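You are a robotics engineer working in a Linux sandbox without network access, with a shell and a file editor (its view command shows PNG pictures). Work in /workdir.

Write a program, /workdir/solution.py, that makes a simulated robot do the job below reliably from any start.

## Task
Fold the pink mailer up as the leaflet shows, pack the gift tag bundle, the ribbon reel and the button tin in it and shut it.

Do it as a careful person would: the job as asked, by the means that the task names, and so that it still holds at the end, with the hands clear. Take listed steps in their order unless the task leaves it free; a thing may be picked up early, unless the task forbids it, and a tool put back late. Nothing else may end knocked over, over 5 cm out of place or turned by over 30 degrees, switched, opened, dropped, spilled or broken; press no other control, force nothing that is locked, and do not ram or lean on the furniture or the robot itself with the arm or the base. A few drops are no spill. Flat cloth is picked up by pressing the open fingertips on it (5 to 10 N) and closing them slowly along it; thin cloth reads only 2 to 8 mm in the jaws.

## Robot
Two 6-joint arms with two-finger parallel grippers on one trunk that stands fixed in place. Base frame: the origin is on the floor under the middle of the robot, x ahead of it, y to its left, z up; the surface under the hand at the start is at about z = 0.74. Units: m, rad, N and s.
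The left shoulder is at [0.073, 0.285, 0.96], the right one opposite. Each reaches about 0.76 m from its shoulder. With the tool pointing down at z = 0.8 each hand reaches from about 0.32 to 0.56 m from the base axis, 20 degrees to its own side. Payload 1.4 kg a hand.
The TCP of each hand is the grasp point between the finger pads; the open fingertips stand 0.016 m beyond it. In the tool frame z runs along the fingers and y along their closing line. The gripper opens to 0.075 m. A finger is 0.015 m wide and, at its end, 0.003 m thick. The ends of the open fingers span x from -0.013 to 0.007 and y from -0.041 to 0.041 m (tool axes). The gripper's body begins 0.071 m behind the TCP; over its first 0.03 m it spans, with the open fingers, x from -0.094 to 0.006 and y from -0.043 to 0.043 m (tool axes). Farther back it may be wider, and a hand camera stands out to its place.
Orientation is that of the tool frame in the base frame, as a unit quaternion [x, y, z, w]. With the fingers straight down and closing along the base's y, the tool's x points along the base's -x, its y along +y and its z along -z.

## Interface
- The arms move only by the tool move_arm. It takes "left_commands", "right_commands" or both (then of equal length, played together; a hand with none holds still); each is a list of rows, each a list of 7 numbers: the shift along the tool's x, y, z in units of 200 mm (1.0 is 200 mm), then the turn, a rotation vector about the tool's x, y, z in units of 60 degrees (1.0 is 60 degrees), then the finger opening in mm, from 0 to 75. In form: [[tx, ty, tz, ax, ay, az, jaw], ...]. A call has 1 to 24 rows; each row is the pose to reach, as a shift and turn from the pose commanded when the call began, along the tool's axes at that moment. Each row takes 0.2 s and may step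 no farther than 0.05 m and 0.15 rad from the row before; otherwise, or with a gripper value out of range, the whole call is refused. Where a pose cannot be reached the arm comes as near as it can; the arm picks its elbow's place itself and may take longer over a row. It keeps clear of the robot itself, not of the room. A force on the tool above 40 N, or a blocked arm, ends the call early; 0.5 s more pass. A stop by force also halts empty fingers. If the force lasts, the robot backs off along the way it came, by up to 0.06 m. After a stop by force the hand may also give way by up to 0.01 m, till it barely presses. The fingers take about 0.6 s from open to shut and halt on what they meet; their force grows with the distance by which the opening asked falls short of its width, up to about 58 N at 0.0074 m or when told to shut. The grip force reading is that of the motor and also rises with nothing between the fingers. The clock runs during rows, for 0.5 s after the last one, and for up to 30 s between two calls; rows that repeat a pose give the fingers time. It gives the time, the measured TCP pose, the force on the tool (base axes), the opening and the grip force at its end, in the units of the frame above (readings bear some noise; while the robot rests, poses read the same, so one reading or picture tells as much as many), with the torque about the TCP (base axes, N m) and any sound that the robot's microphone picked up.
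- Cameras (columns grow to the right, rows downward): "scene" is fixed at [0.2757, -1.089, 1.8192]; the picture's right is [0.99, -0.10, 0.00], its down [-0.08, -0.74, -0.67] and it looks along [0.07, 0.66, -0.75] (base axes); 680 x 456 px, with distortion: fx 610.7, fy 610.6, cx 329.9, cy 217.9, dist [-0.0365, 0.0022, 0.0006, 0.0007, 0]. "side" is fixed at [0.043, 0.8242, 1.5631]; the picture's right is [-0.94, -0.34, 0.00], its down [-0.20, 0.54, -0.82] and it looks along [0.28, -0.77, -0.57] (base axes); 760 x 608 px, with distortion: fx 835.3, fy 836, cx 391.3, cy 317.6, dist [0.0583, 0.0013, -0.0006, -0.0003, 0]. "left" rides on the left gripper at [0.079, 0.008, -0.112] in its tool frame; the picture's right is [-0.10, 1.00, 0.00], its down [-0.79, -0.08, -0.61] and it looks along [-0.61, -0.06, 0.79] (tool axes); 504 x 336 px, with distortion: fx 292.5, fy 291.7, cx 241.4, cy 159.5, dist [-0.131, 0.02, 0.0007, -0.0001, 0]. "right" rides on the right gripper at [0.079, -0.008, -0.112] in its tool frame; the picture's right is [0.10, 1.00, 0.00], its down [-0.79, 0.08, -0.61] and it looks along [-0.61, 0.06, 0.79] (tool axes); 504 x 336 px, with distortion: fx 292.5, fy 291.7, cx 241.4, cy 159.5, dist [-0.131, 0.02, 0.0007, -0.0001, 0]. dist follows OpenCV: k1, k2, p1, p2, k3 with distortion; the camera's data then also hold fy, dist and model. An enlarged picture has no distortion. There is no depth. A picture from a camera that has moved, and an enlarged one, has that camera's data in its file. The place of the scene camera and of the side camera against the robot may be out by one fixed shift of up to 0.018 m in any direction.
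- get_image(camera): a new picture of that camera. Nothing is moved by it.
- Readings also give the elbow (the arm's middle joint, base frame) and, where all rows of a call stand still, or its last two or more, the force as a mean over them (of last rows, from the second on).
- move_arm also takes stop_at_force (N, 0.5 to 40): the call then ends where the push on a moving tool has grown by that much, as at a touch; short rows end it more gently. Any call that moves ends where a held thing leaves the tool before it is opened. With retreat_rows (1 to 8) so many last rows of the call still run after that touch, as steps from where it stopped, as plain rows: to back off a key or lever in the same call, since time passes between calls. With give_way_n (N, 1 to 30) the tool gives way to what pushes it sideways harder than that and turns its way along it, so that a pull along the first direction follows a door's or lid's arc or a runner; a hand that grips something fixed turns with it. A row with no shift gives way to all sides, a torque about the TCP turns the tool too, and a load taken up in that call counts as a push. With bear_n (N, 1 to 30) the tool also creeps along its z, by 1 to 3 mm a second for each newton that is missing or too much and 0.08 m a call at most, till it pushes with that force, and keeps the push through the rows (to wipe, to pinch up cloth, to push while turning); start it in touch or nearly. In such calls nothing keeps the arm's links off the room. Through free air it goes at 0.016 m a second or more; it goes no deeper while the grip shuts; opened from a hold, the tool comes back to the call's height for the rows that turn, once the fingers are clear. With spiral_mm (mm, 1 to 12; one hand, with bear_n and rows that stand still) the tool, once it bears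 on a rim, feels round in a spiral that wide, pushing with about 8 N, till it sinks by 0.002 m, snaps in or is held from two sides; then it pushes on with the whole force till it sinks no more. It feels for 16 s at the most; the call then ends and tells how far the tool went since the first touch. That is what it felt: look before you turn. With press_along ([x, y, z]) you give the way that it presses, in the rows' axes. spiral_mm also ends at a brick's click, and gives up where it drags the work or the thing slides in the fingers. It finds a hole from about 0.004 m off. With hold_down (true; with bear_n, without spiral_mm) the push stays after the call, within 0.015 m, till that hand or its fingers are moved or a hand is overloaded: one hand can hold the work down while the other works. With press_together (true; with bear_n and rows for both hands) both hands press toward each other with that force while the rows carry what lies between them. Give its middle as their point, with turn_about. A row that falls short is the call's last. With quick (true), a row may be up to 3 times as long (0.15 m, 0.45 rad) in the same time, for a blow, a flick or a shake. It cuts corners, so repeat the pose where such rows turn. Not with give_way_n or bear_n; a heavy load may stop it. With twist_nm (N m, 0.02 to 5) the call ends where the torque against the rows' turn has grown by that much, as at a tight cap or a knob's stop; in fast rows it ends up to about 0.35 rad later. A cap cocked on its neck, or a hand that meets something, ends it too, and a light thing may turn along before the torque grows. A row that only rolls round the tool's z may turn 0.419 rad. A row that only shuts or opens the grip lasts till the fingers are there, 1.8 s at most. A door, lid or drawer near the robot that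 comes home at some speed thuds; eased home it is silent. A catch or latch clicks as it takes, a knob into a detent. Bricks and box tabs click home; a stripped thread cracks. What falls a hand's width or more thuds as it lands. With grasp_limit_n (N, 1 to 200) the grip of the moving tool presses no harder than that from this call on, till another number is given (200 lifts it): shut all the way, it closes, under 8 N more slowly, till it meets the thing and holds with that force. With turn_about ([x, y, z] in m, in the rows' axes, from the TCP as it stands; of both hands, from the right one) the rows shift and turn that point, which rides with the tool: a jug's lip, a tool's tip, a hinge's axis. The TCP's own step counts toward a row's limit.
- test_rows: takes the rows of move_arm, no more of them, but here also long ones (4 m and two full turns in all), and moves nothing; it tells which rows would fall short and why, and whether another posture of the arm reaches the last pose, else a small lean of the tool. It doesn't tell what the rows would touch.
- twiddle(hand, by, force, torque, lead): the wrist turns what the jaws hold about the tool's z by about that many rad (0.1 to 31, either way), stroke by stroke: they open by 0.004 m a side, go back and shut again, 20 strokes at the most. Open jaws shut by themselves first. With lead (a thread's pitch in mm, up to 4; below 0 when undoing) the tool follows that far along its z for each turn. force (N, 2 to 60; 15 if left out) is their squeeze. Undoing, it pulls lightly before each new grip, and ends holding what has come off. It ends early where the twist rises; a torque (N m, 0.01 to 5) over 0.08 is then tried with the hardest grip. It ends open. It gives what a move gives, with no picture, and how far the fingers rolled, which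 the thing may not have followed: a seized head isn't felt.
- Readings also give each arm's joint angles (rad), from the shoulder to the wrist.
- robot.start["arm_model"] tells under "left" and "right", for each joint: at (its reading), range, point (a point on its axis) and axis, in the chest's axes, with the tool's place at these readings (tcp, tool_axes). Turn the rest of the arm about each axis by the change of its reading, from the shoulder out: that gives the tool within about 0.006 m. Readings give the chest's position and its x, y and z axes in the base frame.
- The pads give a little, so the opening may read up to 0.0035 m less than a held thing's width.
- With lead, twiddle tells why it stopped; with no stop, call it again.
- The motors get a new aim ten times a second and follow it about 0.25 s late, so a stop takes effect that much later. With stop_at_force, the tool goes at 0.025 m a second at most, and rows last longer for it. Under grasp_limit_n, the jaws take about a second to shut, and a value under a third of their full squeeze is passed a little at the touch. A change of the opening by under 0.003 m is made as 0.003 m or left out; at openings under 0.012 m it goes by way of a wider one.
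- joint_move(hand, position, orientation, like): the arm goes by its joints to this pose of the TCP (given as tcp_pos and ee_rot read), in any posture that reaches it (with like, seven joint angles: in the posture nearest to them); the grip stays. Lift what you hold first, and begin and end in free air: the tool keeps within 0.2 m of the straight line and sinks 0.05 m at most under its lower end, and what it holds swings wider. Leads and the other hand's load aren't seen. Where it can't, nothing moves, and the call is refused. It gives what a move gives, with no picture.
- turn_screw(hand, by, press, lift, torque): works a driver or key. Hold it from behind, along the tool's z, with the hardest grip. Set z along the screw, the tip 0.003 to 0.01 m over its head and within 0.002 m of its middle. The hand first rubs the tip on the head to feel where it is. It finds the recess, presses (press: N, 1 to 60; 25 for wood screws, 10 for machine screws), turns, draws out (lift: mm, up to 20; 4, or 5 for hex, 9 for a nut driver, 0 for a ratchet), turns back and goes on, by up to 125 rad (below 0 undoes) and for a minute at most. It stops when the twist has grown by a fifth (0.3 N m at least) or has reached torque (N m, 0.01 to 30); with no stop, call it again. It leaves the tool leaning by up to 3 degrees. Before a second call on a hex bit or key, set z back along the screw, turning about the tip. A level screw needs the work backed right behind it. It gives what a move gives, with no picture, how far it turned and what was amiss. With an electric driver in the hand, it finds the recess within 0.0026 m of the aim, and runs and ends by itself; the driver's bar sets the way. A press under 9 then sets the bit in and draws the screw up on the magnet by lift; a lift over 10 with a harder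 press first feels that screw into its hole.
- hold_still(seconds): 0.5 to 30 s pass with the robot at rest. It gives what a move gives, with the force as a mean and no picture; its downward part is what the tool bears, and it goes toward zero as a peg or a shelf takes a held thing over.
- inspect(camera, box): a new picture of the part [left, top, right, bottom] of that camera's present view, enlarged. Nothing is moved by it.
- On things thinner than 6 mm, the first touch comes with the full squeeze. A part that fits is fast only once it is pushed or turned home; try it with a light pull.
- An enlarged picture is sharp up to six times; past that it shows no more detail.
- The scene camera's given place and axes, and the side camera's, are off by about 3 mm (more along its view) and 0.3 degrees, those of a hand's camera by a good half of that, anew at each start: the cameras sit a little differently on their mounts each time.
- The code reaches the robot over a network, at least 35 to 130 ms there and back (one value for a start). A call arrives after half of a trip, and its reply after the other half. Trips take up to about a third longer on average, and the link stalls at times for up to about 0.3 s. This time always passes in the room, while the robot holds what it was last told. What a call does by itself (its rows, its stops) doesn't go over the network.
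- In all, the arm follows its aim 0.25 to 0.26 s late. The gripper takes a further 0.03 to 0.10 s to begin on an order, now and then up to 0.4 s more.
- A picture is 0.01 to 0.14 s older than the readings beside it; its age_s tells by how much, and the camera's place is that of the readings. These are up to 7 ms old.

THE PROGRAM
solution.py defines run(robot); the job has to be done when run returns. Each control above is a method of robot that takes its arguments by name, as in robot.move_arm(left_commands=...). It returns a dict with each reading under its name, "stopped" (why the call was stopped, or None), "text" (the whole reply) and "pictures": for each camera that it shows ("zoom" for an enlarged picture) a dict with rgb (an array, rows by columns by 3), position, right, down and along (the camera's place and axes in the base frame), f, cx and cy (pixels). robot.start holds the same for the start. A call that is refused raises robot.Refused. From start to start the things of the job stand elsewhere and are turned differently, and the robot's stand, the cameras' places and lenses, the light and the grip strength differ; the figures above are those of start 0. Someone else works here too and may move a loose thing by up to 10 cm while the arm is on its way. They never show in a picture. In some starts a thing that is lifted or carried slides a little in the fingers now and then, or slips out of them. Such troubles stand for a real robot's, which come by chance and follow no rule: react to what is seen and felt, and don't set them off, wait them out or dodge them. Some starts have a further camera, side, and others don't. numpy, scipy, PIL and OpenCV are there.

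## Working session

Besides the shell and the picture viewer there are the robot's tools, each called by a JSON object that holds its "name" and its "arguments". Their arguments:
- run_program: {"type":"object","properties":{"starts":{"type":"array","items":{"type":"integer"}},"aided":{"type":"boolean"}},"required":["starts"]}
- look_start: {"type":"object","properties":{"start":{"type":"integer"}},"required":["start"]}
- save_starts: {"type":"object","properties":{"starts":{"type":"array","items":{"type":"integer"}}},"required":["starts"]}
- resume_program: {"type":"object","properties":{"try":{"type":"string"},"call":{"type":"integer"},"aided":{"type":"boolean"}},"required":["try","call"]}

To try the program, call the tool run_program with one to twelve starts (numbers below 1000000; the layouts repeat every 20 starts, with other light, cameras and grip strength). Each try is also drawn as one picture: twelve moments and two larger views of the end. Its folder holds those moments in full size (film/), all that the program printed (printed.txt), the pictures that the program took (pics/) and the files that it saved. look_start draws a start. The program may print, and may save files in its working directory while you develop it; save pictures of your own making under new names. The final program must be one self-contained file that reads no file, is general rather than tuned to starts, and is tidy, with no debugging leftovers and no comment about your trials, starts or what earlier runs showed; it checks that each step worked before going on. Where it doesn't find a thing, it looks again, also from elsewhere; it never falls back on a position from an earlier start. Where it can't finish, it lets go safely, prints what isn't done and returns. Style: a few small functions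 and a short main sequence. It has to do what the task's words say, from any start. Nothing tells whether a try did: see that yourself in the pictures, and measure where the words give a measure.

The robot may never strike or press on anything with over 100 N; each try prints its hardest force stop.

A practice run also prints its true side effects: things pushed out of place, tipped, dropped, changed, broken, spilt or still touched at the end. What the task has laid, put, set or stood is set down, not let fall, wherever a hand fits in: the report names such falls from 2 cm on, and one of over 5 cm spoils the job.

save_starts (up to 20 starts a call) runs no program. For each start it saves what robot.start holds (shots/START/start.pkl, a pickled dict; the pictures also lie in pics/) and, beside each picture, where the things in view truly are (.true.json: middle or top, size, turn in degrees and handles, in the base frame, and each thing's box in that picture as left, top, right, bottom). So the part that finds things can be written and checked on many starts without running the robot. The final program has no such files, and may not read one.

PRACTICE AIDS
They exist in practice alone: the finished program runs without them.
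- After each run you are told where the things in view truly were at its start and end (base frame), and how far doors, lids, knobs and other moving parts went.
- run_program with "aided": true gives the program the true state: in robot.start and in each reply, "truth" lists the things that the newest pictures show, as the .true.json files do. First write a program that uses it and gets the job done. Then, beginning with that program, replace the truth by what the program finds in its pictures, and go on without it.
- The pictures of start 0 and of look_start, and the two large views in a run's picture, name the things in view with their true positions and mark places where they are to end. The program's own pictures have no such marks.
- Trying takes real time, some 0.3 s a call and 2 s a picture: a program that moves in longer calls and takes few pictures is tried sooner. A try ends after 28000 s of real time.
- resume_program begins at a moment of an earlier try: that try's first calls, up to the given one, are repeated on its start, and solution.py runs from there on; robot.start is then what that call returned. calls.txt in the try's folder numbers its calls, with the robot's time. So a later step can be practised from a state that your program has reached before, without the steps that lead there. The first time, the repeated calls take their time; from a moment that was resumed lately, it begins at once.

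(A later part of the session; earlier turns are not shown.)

{"name": "run_program", "arguments": {"starts": [40,42,45,46,47,49,53,55,57,58], "aided": true}}

```text
start 40: the program ran to its end; ended at 607 s after 468 calls; force stops 0; side effects: none; picture: runs/074_start40/film.png
truly, at the start (base frame, m): pink mailer middle [0.334, -0.105, 0.741], turned -94.0 degrees; gift tag bundle middle [0.321, 0.162, 0.748], turned -96.0 degrees; pink mailer inside top [0.338, -0.105, 0.743], turned -94.0 degrees; ribbon reel middle [0.457, -0.371, 0.748], turned 135.0 degrees; button tin middle [0.429, -0.527, 0.748], turned -59.0 degrees; pink mailer left front ear middle [0.266, 0.013, 0.741], turned to -0.0 degrees (shut 90.0, open 0.0); pink mailer front wall middle [0.256, -0.099, 0.741], turned to 0.0 degrees (shut 90.0, open 0.0); pink mailer left outer wall middle [0.343, 0.015, 0.741], turned to -0.0 degrees (shut 90.0, open 0.0); pink mailer left wall top middle [0.345, 0.044, 0.741], turned to -0.0 degrees (shut 90.0, open 0.0); pink mailer left inner wall middle [0.347, 0.073, 0.741], turned to 0.0 degrees (shut 90.0, open 0.0); pink mailer left back ear middle [0.419, 0.001, 0.741], turned to 0.0 degrees (shut 90.0, open 0.0); pink mailer back wall middle [0.412, -0.111, 0.741], turned to -0.0 degrees (shut 90.0, open 0.0); pink mailer right front ear middle [0.249, -0.211, 0.741], turned to -0.0 degrees (shut 90.0, open 0.0); pink mailer right inner wall middle [0.321, -0.283, 0.741], turned to 0.0 degrees (shut 90.0, open 0.0); pink mailer right wall top middle [0.323, -0.254, 0.741], turned to 0.0 degrees (shut 90.0, open 0.0); pink mailer right outer wall middle [0.325, -0.225, 0.741], turned to -0.0 degrees (shut 90.0, open 0.0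)
truly, at the end (base frame, m): pink mailer middle [0.416, 0.002, 0.741], turned -130.0 degrees; gift tag bundle middle [0.424, -0.009, 0.751], turned 145.0 degrees; pink mailer inside top [0.419, 0.0, 0.743], turned -130.0 degrees; ribbon reel middle [0.437, 0.035, 0.751], turned -174.0 degrees; button tin middle [0.429, -0.527, 0.748], turned -59.0 degrees; pink mailer right lid wing middle [0.391, -0.109, 0.845], turned to 1.3 degrees (shut 90.0, open 0.0); pink mailer right wall top middle [0.358, -0.067, 0.795], turned to 89.6 degrees (shut 90.0, open 0.0); pink mailer tuck flap middle [0.457, -0.033, 0.917], turned to -0.0 degrees (shut 90.0, open 0.0); pink mailer right outer wall middle [0.356, -0.069, 0.768], turned to 89.5 degrees (shut 90.0, open 0.0); pink mailer right inner wall middle [0.36, -0.064, 0.769], turned to 89.6 degrees (shut 90.0, open 0.0); pink mailer lid middle [0.456, -0.032, 0.844], turned to -0.3 degrees (shut 90.0, open 0.0); pink mailer left front ear middle [0.452, 0.09, 0.767], turned to 89.4 degrees (shut 90.0, open 0.0); pink mailer left wall top middle [0.474, 0.071, 0.795], turned to 89.7 degrees (shut 90.0, open 0.0); pink mailer front wall middle [0.376, 0.035, 0.768], turned to 89.9 degrees (shut 90.0, open 0.0); pink mailer left outer wall middle [0.476, 0.074, 0.768], turned to 89.5 degrees (shut 90.0, open 0.0); pink mailer left inner wall middle [0.472, 0.068, 0.769], turned to 89.5 degrees (shut 90.0, open 0.0)
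truly, parts that move: pink mailer left front ear turns from 90 (shut) to 0 (open) degrees: -0 at the start, -49.6 to 158.3 on the way, 89.4 at the end; pink mailer front wall turns from 90 (shut) to 0 (open) degrees: 0 at the start, 0 to 153.8 on the way, 89.9 at the end; pink mailer left outer wall turns from 90 (shut) to 0 (open) degrees: -0 at the start, -0 to 90.5 on the way, 89.5 at the end; pink mailer left wall top turns from 90 (shut) to 0 (open) degrees: -0 at the start, -0.9 to 99.4 on the way, 89.7 at the end; pink mailer left inner wall turns from 90 (shut) to 0 (open) degrees: 0 at the start, -0.7 to 109.4 on the way, 89.5 at the end; pink mailer left back ear turns from 90 (shut) to 0 (open) degrees: 0 at the start, -37.9 to 157.9 on the way, 89.4 at the end; pink mailer back wall turns from 90 (shut) to 0 (open) degrees: -0 at the start, -0 to 149.9 on the way, 89.4 at the end; pink mailer right front ear turns from 90 (shut) to 0 (open) degrees: -0 at the start, -49.6 to 158.3 on the way, 89.4 at the end
FAILED the ribbon reel is not in sight @ pack/stow/find

start 42: the program ran to its end; ended at 194 s after 184 calls; force stops 0; side effects: none; picture: runs/074_start42/film.png
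truly, at the start (base frame, m): pink mailer middle [0.323, -0.071, 0.741], turned -88.0 degrees; gift tag bundle middle [0.275, 0.243, 0.748], turned 82.0 degrees; pink mailer inside top [0.327, -0.071, 0.743], turned -88.0 degrees; ribbon reel middle [0.437, -0.261, 0.748], turned 76.0 degrees; button tin middle [0.34, -0.343, 0.748], turned 172.0 degrees; pink mailer left front ear middle [0.243, 0.038, 0.741], turned to -0.0 degrees (shut 90.0, open 0.0); pink mailer left outer wall middle [0.319, 0.049, 0.741], turned to -0.0 degrees (shut 90.0, open 0.0); pink mailer left wall top middle [0.318, 0.079, 0.741], turned to -0.0 degrees (shut 90.0, open 0.0); pink mailer front wall middle [0.246, -0.074, 0.741], turned to 0.0 degrees (shut 90.0, open 0.0); pink mailer left inner wall middle [0.317, 0.108, 0.741], turned to -0.0 degrees (shut 90.0, open 0.0); pink mailer right inner wall middle [0.329, -0.25, 0.741], turned to 0.0 degrees (shut 90.0, open 0.0); pink mailer right wall top middle [0.328, -0.221, 0.741], turned to -0.0 degrees (shut 90.0, open 0.0); pink mailer right outer wall middle [0.327, -0.191, 0.741], turned to -0.0 degrees (shut 90.0, open 0.0); pink mailer left back ear middle [0.396, 0.044, 0.741], turned to 0.0 degrees (shut 90.0, open 0.0); pink mailer right front ear middle [0.25, -0.186, 0.741], turned to -0.0 degrees (shut 90.0, open 0.0); pink mailer right back ear middle [0.404, -0.181, 0.741], turned to 0.0 degrees (shut 90.0, open 0.0)
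truly, at the end (base frame, m): pink mailer middle [0.315, 0.004, 0.742], turned -90.0 degrees; gift tag bundle middle [0.385, 0.328, 0.748], turned 82.0 degrees; pink mailer inside top [0.319, 0.004, 0.743], turned -90.0 degrees; ribbon reel middle [0.449, -0.323, 0.748], turned 76.0 degrees; button tin middle [0.34, -0.343, 0.748], turned 172.0 degrees; pink mailer right inner wall middle [0.314, -0.175, 0.742], turned to -0.0 degrees (shut 90.0, open 0.0); pink mailer left inner wall middle [0.316, 0.183, 0.742], turned to 0.0 degrees (shut 90.0, open 0.0); pink mailer right wall top middle [0.314, -0.146, 0.742], turned to 0.3 degrees (shut 90.0, open 0.0); pink mailer left wall top middle [0.316, 0.154, 0.742], turned to 0.4 degrees (shut 90.0, open 0.0); pink mailer right outer wall middle [0.314, -0.116, 0.742], turned to 0.2 degrees (shut 90.0, open 0.0); pink mailer left outer wall middle [0.316, 0.124, 0.742], turned to 0.0 degrees (shut 90.0, open 0.0); pink mailer right front ear middle [0.238, -0.108, 0.747], turned to 0.1 degrees (shut 90.0, open 0.0); pink mailer left front ear middle [0.24, 0.117, 0.747], turned to 0.0 degrees (shut 90.0, open 0.0); pink mailer right back ear middle [0.391, -0.109, 0.742], turned to 0.1 degrees (shut 90.0, open 0.0); pink mailer left back ear middle [0.392, 0.115, 0.742], turned to 0.2 degrees (shut 90.0, open 0.0); pink mailer right lid wing middle [0.469, -0.099, 0.742], turned to 0.1 degrees (shut 90.0, open 0.0)
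truly, parts that move: pink mailer left front ear turns from 90 (shut) to 0 (open) degrees: -0 at the start, -0 to -0 on the way, 0 at the end; pink mailer left outer wall turns from 90 (shut) to 0 (open) degrees: -0 at the start, -0 to 0.7 on the way, 0 at the end; pink mailer left wall top turns from 90 (shut) to 0 (open) degrees: -0 at the start, -0 to 0.4 on the way, 0.4 at the end; pink mailer front wall turns from 90 (shut) to 0 (open) degrees: 0 at the start, 0 to 11.9 on the way, 11.9 at the end; pink mailer left inner wall turns from 90 (shut) to 0 (open) degrees: -0 at the start, -0 to -0 on the way, 0 at the end; pink mailer right inner wall turns from 90 (shut) to 0 (open) degrees: 0 at the start, 0 to 0 on the way, -0 at the end; pink mailer right wall top turns from 90 (shut) to 0 (open) degrees: -0 at the start, -0 to 0.4 on the way, 0.3 at the end; pink mailer right outer wall turns from 90 (shut) to 0 (open) degrees: -0 at the start, -0 to 0.2 on the way, 0.2 at the end
FAILED the back crease does not give @ fold_walls

start 45: the program ran to its end; ended at 672 s after 544 calls; force stops 0; side effects: none; picture: runs/074_start45/film.png
truly, at the start (base frame, m): pink mailer middle [0.342, -0.164, 0.741], turned -57.0 degrees; gift tag bundle middle [0.496, 0.128, 0.748], turned -170.0 degrees; pink mailer inside top [0.345, -0.162, 0.743], turned -57.0 degrees; ribbon reel middle [0.336, -0.568, 0.748], turned -93.0 degrees; button tin middle [0.55, -0.472, 0.748], turned -31.0 degrees; pink mailer left wall top middle [0.26, -0.039, 0.741], turned to -0.0 degrees (shut 90.0, open 0.0); pink mailer left inner wall middle [0.244, -0.015, 0.741], turned to -0.0 degrees (shut 90.0, open 0.0); pink mailer right front ear middle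 [0.339, -0.3, 0.741], turned to -0.0 degrees (shut 90.0, open 0.0); pink mailer left outer wall middle [0.276, -0.064, 0.741], turned to -0.0 degrees (shut 90.0, open 0.0); pink mailer left back ear middle [0.344, -0.028, 0.741], turned to 0.0 degrees (shut 90.0, open 0.0); pink mailer right wall top middle [0.424, -0.29, 0.741], turned to -0.0 degrees (shut 90.0, open 0.0); pink mailer left front ear middle [0.216, -0.112, 0.741], turned to -0.0 degrees (shut 90.0, open 0.0); pink mailer right outer wall middle [0.407, -0.265, 0.741], turned to -0.0 degrees (shut 90.0, open 0.0); pink mailer right inner wall middle [0.439, -0.314, 0.741], turned to 0.0 degrees (shut 90.0, open 0.0); pink mailer left lid wing middle [0.416, 0.005, 0.741], turned to 0.0 degrees (shut 90.0, open 0.0); pink mailer front wall middle [0.276, -0.207, 0.741], turned to 0.0 degrees (shut 90.0, open 0.0)
truly, at the end (base frame, m): pink mailer middle [0.414, 0.0, 0.741], turned -131.0 degrees; gift tag bundle middle [0.41, 0.003, 0.751], turned 139.0 degrees; pink mailer inside top [0.417, -0.002, 0.743], turned -131.0 degrees; ribbon reel middle [0.437, 0.036, 0.751], turned -44.0 degrees; button tin middle [0.55, -0.472, 0.748], turned -31.0 degrees; pink mailer right lid wing middle [0.387, -0.11, 0.845], turned to 1.1 degrees (shut 90.0, open 0.0); pink mailer right wall top middle [0.355, -0.068, 0.794], turned to 94.1 degrees (shut 90.0, open 0.0); pink mailer tuck flap middle [0.452, -0.033, 0.917], turned to 4.6 degrees (shut 90.0, open 0.0); pink mailer right outer wall middle [0.353, -0.07, 0.768], turned to 89.5 degrees (shut 90.0, open 0.0); pink mailer right inner wall middle [0.357, -0.065, 0.768], turned to 85.1 degrees (shut 90.0, open 0.0); pink mailer lid middle [0.453,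 -0.034, 0.844], turned to 0.0 degrees (shut 90.0, open 0.0); pink mailer left front ear middle [0.45, 0.088, 0.767], turned to 89.4 degrees (shut 90.0, open 0.0); pink mailer right front ear middle [0.333, -0.049, 0.767], turned to 89.4 degrees (shut 90.0, open 0.0); pink mailer left wall top middle [0.472, 0.069, 0.795], turned to 83.2 degrees (shut 90.0, open 0.0); pink mailer front wall middle [0.374, 0.034, 0.768], turned to 89.8 degrees (shut 90.0, open 0.0); pink mailer left outer wall middle [0.475, 0.071, 0.768], turned to 89.5 degrees (shut 90.0, open 0.0)
truly, parts that move: pink mailer left wall top turns from 90 (shut) to 0 (open) degrees: -0 at the start, -0.7 to 99.3 on the way, 83.2 at the end; pink mailer left inner wall turns from 90 (shut) to 0 (open) degrees: -0 at the start, -0.5 to 108.6 on the way, 96 at the end; pink mailer right front ear turns from 90 (shut) to 0 (open) degrees: -0 at the start, -49.3 to 165.3 on the way, 89.4 at the end; pink mailer left outer wall turns from 90 (shut) to 0 (open) degrees: -0 at the start, -0 to 90.5 on the way, 89.5 at the end; pink mailer left back ear turns from 90 (shut) to 0 (open) degrees: 0 at the start, -33.7 to 158.6 on the way, 89.4 at the end; pink mailer right wall top turns from 90 (shut) to 0 (open) degrees: -0 at the start, -0 to 94.5 on the way, 94.1 at the end; pink mailer left front ear turns from 90 (shut) to 0 (open) degrees: -0 at the start, -49.3 to 163 on the way, 89.4 at the end; pink mailer right outer wall turns from 90 (shut) to 0 (open) degrees: -0 at the start, -0 to 90.7 on the way, 89.5 at the end
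FAILED the ribbon reel is not in sight @ pack/stow/find

start 46: the program ran to its end; ended at 551 s after 467 calls; force stops 0; side effects: none; picture: runs/074_start46/film.png
truly, at the start (base frame, m): pink mailer middle [0.325, -0.115, 0.741], turned -77.0 degrees; gift tag bundle middle [0.388, 0.077, 0.748], turned 170.0 degrees; pink mailer inside top [0.328, -0.114, 0.743], turned -77.0 degrees; ribbon reel middle [0.343, -0.409, 0.748], turned 61.0 degrees; button tin middle [0.423, -0.36, 0.748], turned 21.0 degrees; pink mailer left outer wall middle [0.297, 0.002, 0.741], turned to -0.0 degrees (shut 90.0, open 0.0); pink mailer left wall top middle [0.291, 0.031, 0.741], turned to -0.0 degrees (shut 90.0, open 0.0); pink mailer right front ear middle [0.275, -0.242, 0.741], turned to -0.0 degrees (shut 90.0, open 0.0); pink mailer left front ear middle [0.225, -0.023, 0.741], turned to -0.0 degrees (shut 90.0, open 0.0); pink mailer left inner wall middle [0.284, 0.059, 0.741], turned to -0.0 degrees (shut 90.0, open 0.0); pink mailer right wall top middle [0.358, -0.261, 0.741], turned to -0.0 degrees (shut 90.0, open 0.0); pink mailer right inner wall middle [0.365, -0.289, 0.741], turned to 0.0 degrees (shut 90.0, open 0.0); pink mailer left back ear middle [0.374, 0.012, 0.741], turned to 0.0 degrees (shut 90.0, open 0.0); pink mailer right outer wall middle [0.352, -0.232, 0.741], turned to -0.0 degrees (shut 90.0, open 0.0); pink mailer front wall middle [0.249, -0.132, 0.741], turned to 0.0 degrees (shut 90.0, open 0.0); pink mailer back wall middle [0.401, -0.097, 0.741], turned to -0.0 degrees (shut 90.0, open 0.0)
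truly, at the end (base frame, m): pink mailer middle [0.409, -0.001, 0.741], turned -130.0 degrees; gift tag bundle middle [0.403, 0.003, 0.751], turned 140.0 degrees; pink mailer inside top [0.412, -0.004, 0.743], turned -130.0 degrees; ribbon reel middle [0.431, 0.035, 0.751], turned 112.0 degrees; button tin middle [0.423, -0.36, 0.748], turned 21.0 degrees; pink mailer right lid wing middle [0.384, -0.112, 0.845], turned to 1.3 degrees (shut 90.0, open 0.0); pink mailer right wall top middle [0.351, -0.07, 0.795], turned to 81.1 degrees (shut 90.0, open 0.0); pink mailer tuck flap middle [0.449, -0.035, 0.917], turned to 0.6 degrees (shut 90.0, open 0.0); pink mailer right outer wall middle [0.349, -0.073, 0.768], turned to 89.5 degrees (shut 90.0, open 0.0); pink mailer right inner wall middle [0.353, -0.067, 0.77], turned to 98.0 degrees (shut 90.0, open 0.0); pink mailer left front ear middle [0.444, 0.087, 0.767], turned to 89.4 degrees (shut 90.0, open 0.0); pink mailer left wall top middle [0.466, 0.068, 0.795], turned to 83.4 degrees (shut 90.0, open 0.0); pink mailer lid middle [0.449, -0.035, 0.844], turned to 0.4 degrees (shut 90.0, open 0.0); pink mailer right front ear middle [0.329, -0.052, 0.767], turned to 89.4 degrees (shut 90.0, open 0.0); pink mailer left outer wall middle [0.469, 0.071, 0.768], turned to 89.5 degrees (shut 90.0, open 0.0); pink mailer front wall middle [0.369, 0.032, 0.768], turned to 89.8 degrees (shut 90.0, open 0.0)
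truly, parts that move: pink mailer left outer wall turns from 90 (shut) to 0 (open) degrees: -0 at the start, -0 to 90.5 on the way, 89.5 at the end; pink mailer left wall top turns from 90 (shut) to 0 (open) degrees: -0 at the start, -0 to 99.4 on the way, 83.4 at the end; pink mailer right front ear turns from 90 (shut) to 0 (open) degrees: -0 at the start, -45.4 to 160.3 on the way, 89.4 at the end; pink mailer left front ear turns from 90 (shut) to 0 (open) degrees: -0 at the start, -45.4 to 159 on the way, 89.4 at the end; pink mailer left inner wall turns from 90 (shut) to 0 (open) degrees: -0 at the start, -0 to 108.7 on the way, 95.8 at the end; pink mailer right wall top turns from 90 (shut) to 0 (open) degrees: -0 at the start, -0 to 89.6 on the way, 81.1 at the end; pink mailer right inner wall turns from 90 (shut) to 0 (open) degrees: 0 at the start, 0 to 110.5 on the way, 98 at the end; pink mailer left back ear turns from 90 (shut) to 0 (open) degrees: 0 at the start, -37.4 to 149.6 on the way, 89.4 at the end
FAILED the ribbon reel is not in sight @ pack/stow/find

start 47: the program ran to its end; ended at 60 s after 62 calls; force stops 0; side effects: none; picture: runs/074_start47/film.png
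truly, at the start (base frame, m): pink mailer middle [0.439, -0.23, 0.741], turned -99.0 degrees; gift tag bundle middle [0.649, 0.013, 0.748], turned -175.0 degrees; pink mailer inside top [0.443, -0.23, 0.743], turned -99.0 degrees; ribbon reel middle [0.337, -0.422, 0.748], turned 146.0 degrees; button tin middle [0.465, -0.52, 0.748], turned 70.0 degrees; pink mailer left front ear middle [0.381, -0.107, 0.741], turned to -0.0 degrees (shut 90.0, open 0.0); pink mailer front wall middle [0.362, -0.218, 0.741], turned to 0.0 degrees (shut 90.0, open 0.0); pink mailer left wall top middle [0.462, -0.082, 0.741], turned to 0.0 degrees (shut 90.0, open 0.0); pink mailer left inner wall middle [0.467, -0.053, 0.741], turned to 0.0 degrees (shut 90.0, open 0.0); pink mailer left outer wall middle [0.458, -0.111, 0.741], turned to -0.0 degrees (shut 90.0, open 0.0); pink mailer left back ear middle [0.532, -0.131, 0.741], turned to 0.0 degrees (shut 90.0, open 0.0); cage door middle [0.433, -0.843, 0.8], turned -90.0 degrees; pink mailer right front ear middle [0.346, -0.329, 0.741], turned to -0.0 degrees (shut 90.0, open 0.0); pink mailer right inner wall middle [0.411, -0.406, 0.741], turned to -0.0 degrees (shut 90.0, open 0.0); pink mailer right wall top middle [0.416, -0.378, 0.741], turned to -0.0 degrees (shut 90.0, open 0.0); pink mailer back wall middle [0.516, -0.242, 0.741], turned to -0.0 degrees (shut 90.0, open 0.0)
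truly, at the end (base frame, m): pink mailer middle [0.439, -0.23, 0.741], turned -99.0 degrees; gift tag bundle middle [0.644, 0.036, 0.758], turned -168.0 degrees; pink mailer inside top [0.443, -0.23, 0.743], turned -99.0 degrees; ribbon reel middle [0.337, -0.422, 0.748], turned 146.0 degrees; button tin middle [0.465, -0.52, 0.748], turned 70.0 degrees; pink mailer right front ear middle [0.346, -0.329, 0.741], turned to -0.0 degrees (shut 90.0, open 0.0); pink mailer front wall middle [0.362, -0.218, 0.741], turned to 0.0 degrees (shut 90.0, open 0.0); pink mailer right outer wall middle [0.42, -0.348, 0.741], turned to -0.0 degrees (shut 90.0, open 0.0); pink mailer right wall top middle [0.416, -0.378, 0.741], turned to -0.0 degrees (shut 90.0, open 0.0); pink mailer right inner wall middle [0.411, -0.406, 0.741], turned to -0.0 degrees (shut 90.0, open 0.0); pink mailer right back ear middle [0.497, -0.353, 0.741], turned to 0.0 degrees (shut 90.0, open 0.0); pink mailer left front ear middle [0.381, -0.107, 0.741], turned to -0.0 degrees (shut 90.0, open 0.0); pink mailer back wall middle [0.516, -0.242, 0.741], turned to -0.0 degrees (shut 90.0, open 0.0); pink mailer left outer wall middle [0.458, -0.111, 0.741], turned to -0.0 degrees (shut 90.0, open 0.0); pink mailer left wall top middle [0.462, -0.082, 0.741], turned to 0.0 degrees (shut 90.0, open 0.0); pink mailer right lid wing middle [0.577, -0.354, 0.741], turned to 0.0 degrees (shut 90.0, open 0.0)
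truly, parts that move: pink mailer left front ear turns from 90 (shut) to 0 (open) degrees: -0 at the start, -0 to -0 on the way, -0 at the end; pink mailer front wall turns from 90 (shut) to 0 (open) degrees: 0 at the start, 0 to 0 on the way, 0 at the end; pink mailer left wall top turns from 90 (shut) to 0 (open) degrees: 0 at the start, 0 to 0 on the way, 0 at the end; pink mailer left inner wall turns from 90 (shut) to 0 (open) degrees: 0 at the start, 0 to 0 on the way, 0 at the end; pink mailer left outer wall turns from 90 (shut) to 0 (open) degrees: -0 at the start, -0 to -0 on the way, -0 at the end; pink mailer left back ear turns from 90 (shut) to 0 (open) degrees: 0 at the start, 0 to 0 on the way, 0 at the end; pink mailer right front ear turns from 90 (shut) to 0 (open) degrees: -0 at the start, -0 to -0 on the way, -0 at the end; pink mailer right inner wall turns from 90 (shut) to 0 (open) degrees: -0 at the start, -0 to -0 on the way, -0 at the end
FAILED the gift tag bundle is not in sight @ lay_out/make_room/find

start 49: the program ran to its end; ended at 787 s after 654 calls; force stops 0; side effects: none; picture: runs/074_start49/film.png
truly, at the start (base frame, m): pink mailer middle [0.492, 0.074, 0.741], turned -134.0 degrees; gift tag bundle middle [0.577, 0.423, 0.748], turned -75.0 degrees; pink mailer inside top [0.494, 0.071, 0.743], turned -134.0 degrees; ribbon reel middle [0.42, -0.248, 0.748], turned -19.0 degrees; button tin middle [0.509, -0.257, 0.748], turned -154.0 degrees; pink mailer right front ear middle [0.359, 0.046, 0.741], turned to -0.0 degrees (shut 90.0, open 0.0); pink mailer front wall middle [0.436, 0.128, 0.741], turned to 0.0 degrees (shut 90.0, open 0.0); pink mailer right outer wall middle [0.408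, -0.013, 0.741], turned to -0.0 degrees (shut 90.0, open 0.0); pink mailer right wall top middle [0.388, -0.034, 0.741], turned to -0.0 degrees (shut 90.0, open 0.0); pink mailer right inner wall middle [0.368, -0.055, 0.741], turned to 0.0 degrees (shut 90.0, open 0.0); cage door middle [0.483, -0.693, 0.8], turned -90.0 degrees; pink mailer left front ear middle [0.514, 0.208, 0.741], turned to -0.0 degrees (shut 90.0, open 0.0); cage side middle [0.543, -0.693, 0.8], turned -90.0 degrees; pink mailer right back ear middle [0.469, -0.06, 0.741], turned to 0.0 degrees (shut 90.0, open 0.0); pink mailer back wall middle [0.548, 0.02, 0.741], turned to -0.0 degrees (shut 90.0, open 0.0); pink mailer left outer wall middle [0.575, 0.16, 0.741], turned to -0.0 degrees (shut 90.0, open 0.0)
truly, at the end (base frame, m): pink mailer middle [0.443, 0.004, 0.741], turned -130.0 degrees; gift tag bundle middle [0.442, -0.003, 0.751], turned -38.0 degrees; pink mailer inside top [0.446, 0.001, 0.743], turned -130.0 degrees; ribbon reel middle [0.463, 0.036, 0.751], turned 30.0 degrees; button tin middle [0.505, -0.333, 0.748], turned -155.0 degrees; tape dispenser middle [0.878, -0.37, 0.776], turned -76.0 degrees; pink mailer tuck flap middle [0.483, -0.03, 0.917], turned to -0.0 degrees (shut 90.0, open 0.0); pink mailer front wall middle [0.403, 0.037, 0.768], turned to 89.8 degrees (shut 90.0, open 0.0); pink mailer left wall top middle [0.5, 0.073, 0.795], turned to 80.7 degrees (shut 90.0, open 0.0); pink mailer left lid wing middle [0.549, 0.047, 0.845], turned to -6.2 degrees (shut 90.0, open 0.0); pink mailer lid middle [0.483, -0.03, 0.844], turned to 0.1 degrees (shut 90.0, open 0.0); pink mailer left inner wall middle [0.498, 0.07, 0.77], turned to 98.4 degrees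 (shut 90.0, open 0.0); pink mailer left outer wall middle [0.502, 0.076, 0.768], turned to 89.5 degrees (shut 90.0, open 0.0); pink mailer right wall top middle [0.385, -0.066, 0.794], turned to 94.3 degrees (shut 90.0, open 0.0); pink mailer right lid wing middle [0.418, -0.107, 0.845], turned to 1.3 degrees (shut 90.0, open 0.0); mailer leaflet middle [0.849, 0.005, 0.873], turned -90.0 degrees
truly, parts that move: pink mailer right front ear turns from 90 (shut) to 0 (open) degrees: -0 at the start, -48 to 158.7 on the way, 89.4 at the end; pink mailer front wall turns from 90 (shut) to 0 (open) degrees: 0 at the start, 0 to 153.4 on the way, 89.8 at the end; pink mailer right outer wall turns from 90 (shut) to 0 (open) degrees: -0 at the start, -0 to 90.6 on the way, 89.5 at the end; pink mailer right wall top turns from 90 (shut) to 0 (open) degrees: -0 at the start, -0.3 to 94.9 on the way, 94.3 at the end; pink mailer right inner wall turns from 90 (shut) to 0 (open) degrees: 0 at the start, -0.2 to 109.7 on the way, 84.9 at the end; pink mailer left front ear turns from 90 (shut) to 0 (open) degrees: -0 at the start, -48 to 162.3 on the way, 89.4 at the end; pink mailer right back ear turns from 90 (shut) to 0 (open) degrees: 0 at the start, -21.8 to 159.2 on the way, 89.4 at the end; pink mailer back wall turns from 90 (shut) to 0 (open) degrees: -0 at the start, -0 to 150.2 on the way, 89.4 at the end
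FAILED the ribbon reel does not get into the mailer @ pack

start 53: the program ran to its end; ended at 570 s after 461 calls; force stops 0; side effects: none; picture: runs/074_start53/film.png
truly, at the start (base frame, m): pink mailer middle [0.382, 0.0, 0.741], turned -118.0 degrees; gift tag bundle middle [0.508, 0.306, 0.748], turned 60.0 degrees; pink mailer inside top [0.386, -0.002, 0.743], turned -118.0 degrees; ribbon reel middle [0.377, -0.276, 0.748], turned -35.0 degrees; button tin middle [0.462, -0.257, 0.748], turned 83.0 degrees; pink mailer left front ear middle [0.368, 0.135, 0.741], turned to -0.0 degrees (shut 90.0, open 0.0); pink mailer front wall middle [0.314, 0.037, 0.741], turned to 0.0 degrees (shut 90.0, open 0.0); pink mailer right back ear middle [0.397, -0.135, 0.741], turned to 0.0 degrees (shut 90.0, open 0.0); pink mailer right inner wall middle [0.297, -0.158, 0.741], turned to 0.0 degrees (shut 90.0, open 0.0); pink mailer right lid wing middle [0.471, -0.163, 0.741], turned to 0.0 degrees (shut 90.0, open 0.0); pink mailer right wall top middle [0.311, -0.132, 0.741], turned to 0.0 degrees (shut 90.0, open 0.0); pink mailer left outer wall middle [0.439, 0.105, 0.741], turned to -0.0 degrees (shut 90.0, open 0.0); pink mailer right outer wall middle [0.325, -0.106, 0.741], turned to -0.0 degrees (shut 90.0, open 0.0); pink mailer left wall top middle [0.453, 0.132, 0.741], turned to -0.0 degrees (shut 90.0, open 0.0); pink mailer left inner wall middle [0.467, 0.157, 0.741], turned to 0.0 degrees (shut 90.0, open 0.0); pink mailer right front ear middle [0.262, -0.063, 0.741], turned to -0.0 degrees (shut 90.0, open 0.0)
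truly, at the end (base frame, m): pink mailer middle [0.413, 0.0, 0.741], turned -130.0 degrees; gift tag bundle middle [0.409, 0.001, 0.751], turned -39.0 degrees; pink mailer inside top [0.416, -0.003, 0.743], turned -130.0 degrees; ribbon reel middle [0.438, 0.038, 0.751], turned 17.0 degrees; button tin middle [0.488, -0.332, 0.748], turned 83.0 degrees; pink mailer right lid wing middle [0.389, -0.111, 0.845], turned to 1.3 degrees (shut 90.0, open 0.0); pink mailer right wall top middle [0.356, -0.07, 0.794], turned to 93.6 degrees (shut 90.0, open 0.0); pink mailer tuck flap middle [0.454, -0.034, 0.917], turned to -0.0 degrees (shut 90.0, open 0.0); pink mailer right outer wall middle [0.354, -0.072, 0.768], turned to 89.5 degrees (shut 90.0, open 0.0); pink mailer right inner wall middle [0.358, -0.067, 0.768], turned to 85.6 degrees (shut 90.0, open 0.0); pink mailer lid middle [0.454, -0.033, 0.844], turned to 0.4 degrees (shut 90.0, open 0.0); pink mailer left front ear middle [0.448, 0.088, 0.767], turned to 89.4 degrees (shut 90.0, open 0.0); pink mailer right front ear middle [0.333, -0.051, 0.767], turned to 89.4 degrees (shut 90.0, open 0.0); pink mailer left wall top middle [0.471, 0.069, 0.795], turned to 84.5 degrees (shut 90.0, open 0.0); pink mailer front wall middle [0.374, 0.033, 0.768], turned to 89.9 degrees (shut 90.0, open 0.0); pink mailer left outer wall middle [0.473, 0.072, 0.768], turned to 89.5 degrees (shut 90.0, open 0.0)
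truly, parts that move: pink mailer left front ear turns from 90 (shut) to 0 (open) degrees: -0 at the start, -49.1 to 159.4 on the way, 89.4 at the end; pink mailer front wall turns from 90 (shut) to 0 (open) degrees: 0 at the start, 0 to 153.7 on the way, 89.9 at the end; pink mailer right back ear turns from 90 (shut) to 0 (open) degrees: 0 at the start, -20.1 to 158.4 on the way, 89.4 at the end; pink mailer right inner wall turns from 90 (shut) to 0 (open) degrees: 0 at the start, 0 to 109.8 on the way, 85.6 at the end; pink mailer right lid wing turns from 90 (shut) to 0 (open) degrees: 0 at the start, 0 to 3.2 on the way, 1.3 at the end; pink mailer right wall top turns from 90 (shut) to 0 (open) degrees: 0 at the start, 0 to 94 on the way, 93.6 at the end; pink mailer left outer wall turns from 90 (shut) to 0 (open) degrees: -0 at the start, -0 to 90.5 on the way, 89.5 at the end; pink mailer right outer wall turns from 90 (shut) to 0 (open) degrees: -0 at the start, -0 to 90.5 on the way, 89.5 at the end
FAILED the ribbon reel is not in sight @ pack/stow/find

start 55: the program ran to its end; ended at 810 s after 656 calls; force stops 0; side effects: none; picture: runs/074_start55/film.png
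truly, at the start (base frame, m): pink mailer middle [0.335, 0.102, 0.741], turned -80.0 degrees; gift tag bundle middle [0.433, 0.305, 0.748], turned 99.0 degrees; pink mailer inside top [0.339, 0.102, 0.743], turned -80.0 degrees; ribbon reel middle [0.457, -0.144, 0.748], turned 95.0 degrees; button tin middle [0.476, -0.279, 0.748], turned 139.0 degrees; pink mailer left outer wall middle [0.314, 0.22, 0.741], turned to -0.0 degrees (shut 90.0, open 0.0); pink mailer left wall top middle [0.309, 0.249, 0.741], turned to 0.0 degrees (shut 90.0, open 0.0); pink mailer left back ear middle [0.391, 0.225, 0.741], turned to 0.0 degrees (shut 90.0, open 0.0); pink mailer left inner wall middle [0.304, 0.278, 0.741], turned to 0.0 degrees (shut 90.0, open 0.0); pink mailer right inner wall middle [0.366, -0.075, 0.741], turned to 0.0 degrees (shut 90.0, open 0.0); pink mailer right wall top middle [0.361, -0.046, 0.741], turned to -0.0 degrees (shut 90.0, open 0.0); pink mailer left front ear middle [0.24, 0.199, 0.741], turned to -0.0 degrees (shut 90.0, open 0.0); pink mailer right front ear middle [0.279, -0.022, 0.741], turned to -0.0 degrees (shut 90.0, open 0.0); pink mailer right outer wall middle [0.356, -0.017, 0.741], turned to -0.0 degrees (shut 90.0, open 0.0); pink mailer back wall middle [0.412, 0.115, 0.741], turned to -0.0 degrees (shut 90.0, open 0.0); pink mailer left lid wing middle [0.47, 0.228, 0.741], turned to 0.0 degrees (shut 90.0, open 0.0)
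truly, at the end (base frame, m): pink mailer middle [0.429, 0.001, 0.741], turned -127.0 degrees; gift tag bundle middle [0.431, -0.006, 0.751], turned 144.0 degrees; ribbon reel middle [0.448, 0.035, 0.751], turned 139.0 degrees; button tin middle [0.469, -0.33, 0.748], turned 138.0 degrees; cage side middle [0.563, -0.643, 0.8], turned -90.0 degrees; cage side middle [0.503, -0.643, 0.8], turned -90.0 degrees; cage side middle [0.443, -0.643, 0.8], turned -90.0 degrees; slotted stand middle [0.473, -0.643, 0.749], turned -90.0 degrees; tape dispenser middle [0.778, -0.32, 0.776], turned -76.0 degrees; pink mailer right lid wing middle [0.409, -0.111, 0.845], turned to 1.3 degrees (shut 90.0, open 0.0); pink mailer right back ear middle [0.398, -0.089, 0.767], turned to 89.4 degrees (shut 90.0, open 0.0); pink mailer tuck flap middle [0.471, -0.031, 0.917], turned to -0.0 degrees (shut 90.0, open 0.0); pink mailer lid middle [0.471, -0.031, 0.844], turned to 0.2 degrees (shut 90.0, open 0.0); pink mailer right wall top middle [0.374, -0.071, 0.795], turned to 90.2 degrees (shut 90.0, open 0.0); pink mailer right outer wall middle [0.372, -0.074, 0.768], turned to 89.5 degrees (shut 90.0, open 0.0); birdcage leaflet middle [0.747, -0.833, 0.873], turned -90.0 degrees
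truly, parts that move: pink mailer left outer wall turns from 90 (shut) to 0 (open) degrees: -0 at the start, -0 to 90.5 on the way, 89.5 at the end; pink mailer left wall top turns from 90 (shut) to 0 (open) degrees: 0 at the start, -0.2 to 99.2 on the way, 82.7 at the end; pink mailer left back ear turns from 90 (shut) to 0 (open) degrees: 0 at the start, -39 to 146.7 on the way, 89.4 at the end; pink mailer left inner wall turns from 90 (shut) to 0 (open) degrees: 0 at the start, -0.1 to 109.2 on the way, 96.4 at the end; pink mailer right inner wall turns from 90 (shut) to 0 (open) degrees: 0 at the start, 0 to 108.8 on the way, 89 at the end; pink mailer right wall top turns from 90 (shut) to 0 (open) degrees: -0 at the start, -0 to 94.8 on the way, 90.2 at the end; pink mailer left front ear turns from 90 (shut) to 0 (open) degrees: -0 at the start, -54.7 to 165.1 on the way, 89.4 at the end; pink mailer right front ear turns from 90 (shut) to 0 (open) degrees: -0 at the start, -54.7 to 160.5 on the way, 89.4 at the end
FAILED the ribbon reel does not get into the mailer @ pack

start 57: the program ran to its end; ended at 543 s after 421 calls; force stops 0; side effects: none; picture: runs/074_start57/film.png
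truly, at the start (base frame, m): pink mailer middle [0.398, 0.02, 0.741], turned -106.0 degrees; gift tag bundle middle [0.631, 0.214, 0.748], turned 74.0 degrees; pink mailer inside top [0.402, 0.019, 0.743], turned -106.0 degrees; ribbon reel middle [0.407, -0.301, 0.748], turned -34.0 degrees; button tin middle [0.663, -0.326, 0.748], turned 83.0 degrees; pink mailer right inner wall middle [0.35, -0.152, 0.741], turned to -0.0 degrees (shut 90.0, open 0.0); pink mailer right wall top middle [0.358, -0.124, 0.741], turned to -0.0 degrees (shut 90.0, open 0.0); pink mailer right outer wall middle [0.366, -0.096, 0.741], turned to -0.0 degrees (shut 90.0, open 0.0); pink mailer right front ear middle [0.294, -0.067, 0.741], turned to -0.0 degrees (shut 90.0, open 0.0); pink mailer right back ear middle [0.442, -0.109, 0.741], turned to 0.0 degrees (shut 90.0, open 0.0); pink mailer front wall middle [0.323, 0.041, 0.741], turned to 0.0 degrees (shut 90.0, open 0.0); pink mailer left front ear middle [0.355, 0.149, 0.741], turned to -0.0 degrees (shut 90.0, open 0.0); pink mailer right lid wing middle [0.52, -0.119, 0.741], turned to 0.0 degrees (shut 90.0, open 0.0); pink mailer left outer wall middle [0.43, 0.136, 0.741], turned to -0.0 degrees (shut 90.0, open 0.0); pink mailer left wall top middle [0.438, 0.164, 0.741], turned to -0.0 degrees (shut 90.0, open 0.0); pink mailer left inner wall middle [0.446, 0.192, 0.741], turned to -0.0 degrees (shut 90.0, open 0.0)
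truly, at the end (base frame, m): pink mailer middle [0.419, 0.004, 0.741], turned -130.0 degrees; gift tag bundle middle [0.418, 0.002, 0.751], turned -40.0 degrees; pink mailer inside top [0.422, 0.002, 0.743], turned -130.0 degrees; ribbon reel middle [0.446, 0.044, 0.751], turned 17.0 degrees; button tin middle [0.663, -0.326, 0.748], turned 83.0 degrees; pink mailer right lid wing middle [0.393, -0.107, 0.845], turned to 1.3 degrees (shut 90.0, open 0.0); pink mailer right wall top middle [0.361, -0.065, 0.795], turned to 80.8 degrees (shut 90.0, open 0.0); pink mailer tuck flap middle [0.459, -0.03, 0.917], turned to 0.0 degrees (shut 90.0, open 0.0); pink mailer right back ear middle [0.383, -0.084, 0.767], turned to 89.4 degrees (shut 90.0, open 0.0); pink mailer right outer wall middle [0.359, -0.068, 0.768], turned to 89.5 degrees (shut 90.0, open 0.0); pink mailer right inner wall middle [0.363, -0.062, 0.77], turned to 98.3 degrees (shut 90.0, open 0.0); pink mailer lid middle [0.459, -0.029, 0.844], turned to 0.4 degrees (shut 90.0, open 0.0); pink mailer left front ear middle [0.454, 0.092, 0.767], turned to 89.4 degrees (shut 90.0, open 0.0); pink mailer left wall top middle [0.477, 0.073, 0.795], turned to 81.3 degrees (shut 90.0, open 0.0); pink mailer front wall middle [0.379, 0.037, 0.768], turned to 90.2 degrees (shut 90.0, open 0.0); pink mailer left outer wall middle [0.479, 0.076, 0.768], turned to 89.5 degrees (shut 90.0, open 0.0)
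truly, parts that move: pink mailer right inner wall turns from 90 (shut) to 0 (open) degrees: -0 at the start, -0 to 109.4 on the way, 98.3 at the end; pink mailer right wall top turns from 90 (shut) to 0 (open) degrees: -0 at the start, -0 to 95.2 on the way, 80.8 at the end; pink mailer right outer wall turns from 90 (shut) to 0 (open) degrees: -0 at the start, -0.1 to 90.6 on the way, 89.5 at the end; pink mailer right front ear turns from 90 (shut) to 0 (open) degrees: -0 at the start, -48.6 to 160.5 on the way, 89.4 at the end; pink mailer right back ear turns from 90 (shut) to 0 (open) degrees: 0 at the start, -22.1 to 152.5 on the way, 89.4 at the end; pink mailer front wall turns from 90 (shut) to 0 (open) degrees: 0 at the start, 0 to 153.5 on the way, 90.2 at the end; pink mailer left front ear turns from 90 (shut) to 0 (open) degrees: -0 at the start, -48.6 to 158.5 on the way, 89.4 at the end; pink mailer right lid wing turns from 90 (shut) to 0 (open) degrees: 0 at the start, 0 to 3.1 on the way, 1.3 at the end
FAILED the ribbon reel is not in sight @ pack/stow/find

start 58: the program ran to its end; ended at 45 s after 49 calls; force stops 1, the hardest at 40 N; side effects: mailer left side is still touched; picture: runs/074_start58/film.png
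truly, at the start (base frame, m): pink mailer middle [0.274, 0.033, 0.741], turned -74.0 degrees; gift tag bundle middle [0.354, 0.294, 0.748], turned 140.0 degrees; pink mailer inside top [0.278, 0.034, 0.743], turned -74.0 degrees; ribbon reel middle [0.241, -0.234, 0.748], turned 152.0 degrees; button tin middle [0.258, -0.353, 0.748], turned 28.0 degrees; pink mailer right inner wall middle [0.325, -0.138, 0.741], turned to 0.0 degrees (shut 90.0, open 0.0); pink mailer back wall middle [0.349, 0.055, 0.741], turned to -0.0 degrees (shut 90.0, open 0.0); pink mailer front wall middle [0.2, 0.012, 0.741], turned to 0.0 degrees (shut 90.0, open 0.0); pink mailer left outer wall middle [0.241, 0.149, 0.741], turned to -0.0 degrees (shut 90.0, open 0.0); pink mailer right wall top middle [0.316, -0.11, 0.741], turned to -0.0 degrees (shut 90.0, open 0.0); pink mailer left back ear middle [0.316, 0.163, 0.741], turned to 0.0 degrees (shut 90.0, open 0.0); pink mailer left front ear middle [0.169, 0.12, 0.741], turned to -0.0 degrees (shut 90.0, open 0.0); pink mailer left wall top middle [0.232, 0.177, 0.741], turned to -0.0 degrees (shut 90.0, open 0.0); pink mailer right outer wall middle [0.308, -0.082, 0.741], turned to -0.0 degrees (shut 90.0, open 0.0); pink mailer right back ear middle [0.379, -0.053, 0.741], turned to 0.0 degrees (shut 90.0, open 0.0); pink mailer lid middle [0.423, 0.077, 0.741], turned to -0.0 degrees (shut 90.0, open 0.0)
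truly, at the end (base frame, m): pink mailer middle [0.275, 0.026, 0.742], turned -77.0 degrees; gift tag bundle middle [0.354, 0.294, 0.748], turned 140.0 degrees; pink mailer inside top [0.279, 0.027, 0.743], turned -77.0 degrees; ribbon reel middle [0.36, -0.324, 0.748], turned 152.0 degrees; button tin middle [0.258, -0.353, 0.748], turned 28.0 degrees; pink mailer left outer wall middle [0.249, 0.143, 0.741], turned to -0.0 degrees (shut 90.0, open 0.0); pink mailer right outer wall middle [0.302, -0.091, 0.742], turned to -0.0 degrees (shut 90.0, open 0.0); pink mailer left wall top middle [0.242, 0.172, 0.742], turned to 1.1 degrees (shut 90.0, open 0.0); pink mailer right wall top middle [0.309, -0.12, 0.742], turned to 0.1 degrees (shut 90.0, open 0.0); pink mailer left back ear middle [0.325, 0.152, 0.742], turned to 0.1 degrees (shut 90.0, open 0.0); pink mailer right back ear middle [0.375, -0.067, 0.742], turned to 0.0 degrees (shut 90.0, open 0.0); pink mailer left inner wall middle [0.235, 0.2, 0.742], turned to -0.0 degrees (shut 90.0, open 0.0); pink mailer right inner wall middle [0.315, -0.149, 0.742], turned to -0.0 degrees (shut 90.0, open 0.0); pink mailer left front ear middle [0.176, 0.118, 0.742], turned to 0.0 degrees (shut 90.0, open 0.0); pink mailer right front ear middle [0.226, -0.101, 0.742], turned to 0.0 degrees (shut 90.0, open 0.0); pink mailer back wall middle [0.352, 0.043, 0.742], turned to -0.0 degrees (shut 90.0, open 0.0)
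truly, parts that move: pink mailer right inner wall turns from 90 (shut) to 0 (open) degrees: 0 at the start, 0 to 0 on the way, -0 at the end; pink mailer back wall turns from 90 (shut) to 0 (open) degrees: -0 at the start, -0 to -0 on the way, -0 at the end; pink mailer front wall turns from 90 (shut) to 0 (open) degrees: 0 at the start, 0 to 0 on the way, 0 at the end; pink mailer left outer wall turns from 90 (shut) to 0 (open) degrees: -0 at the start, -0 to -0 on the way, -0 at the end; pink mailer right wall top turns from 90 (shut) to 0 (open) degrees: -0 at the start, -0 to 0.1 on the way, 0.1 at the end; pink mailer left back ear turns from 90 (shut) to 0 (open) degrees: 0 at the start, 0 to 0.1 on the way, 0.1 at the end; pink mailer left front ear turns from 90 (shut) to 0 (open) degrees: -0 at the start, -0 to -0 on the way, 0 at the end; pink mailer left wall top turns from 90 (shut) to 0 (open) degrees: -0 at the start, -0 to 1.1 on the way, 1.1 at the end
FAILED a move was cut short @ lay_out/lay/drag/move/play
```

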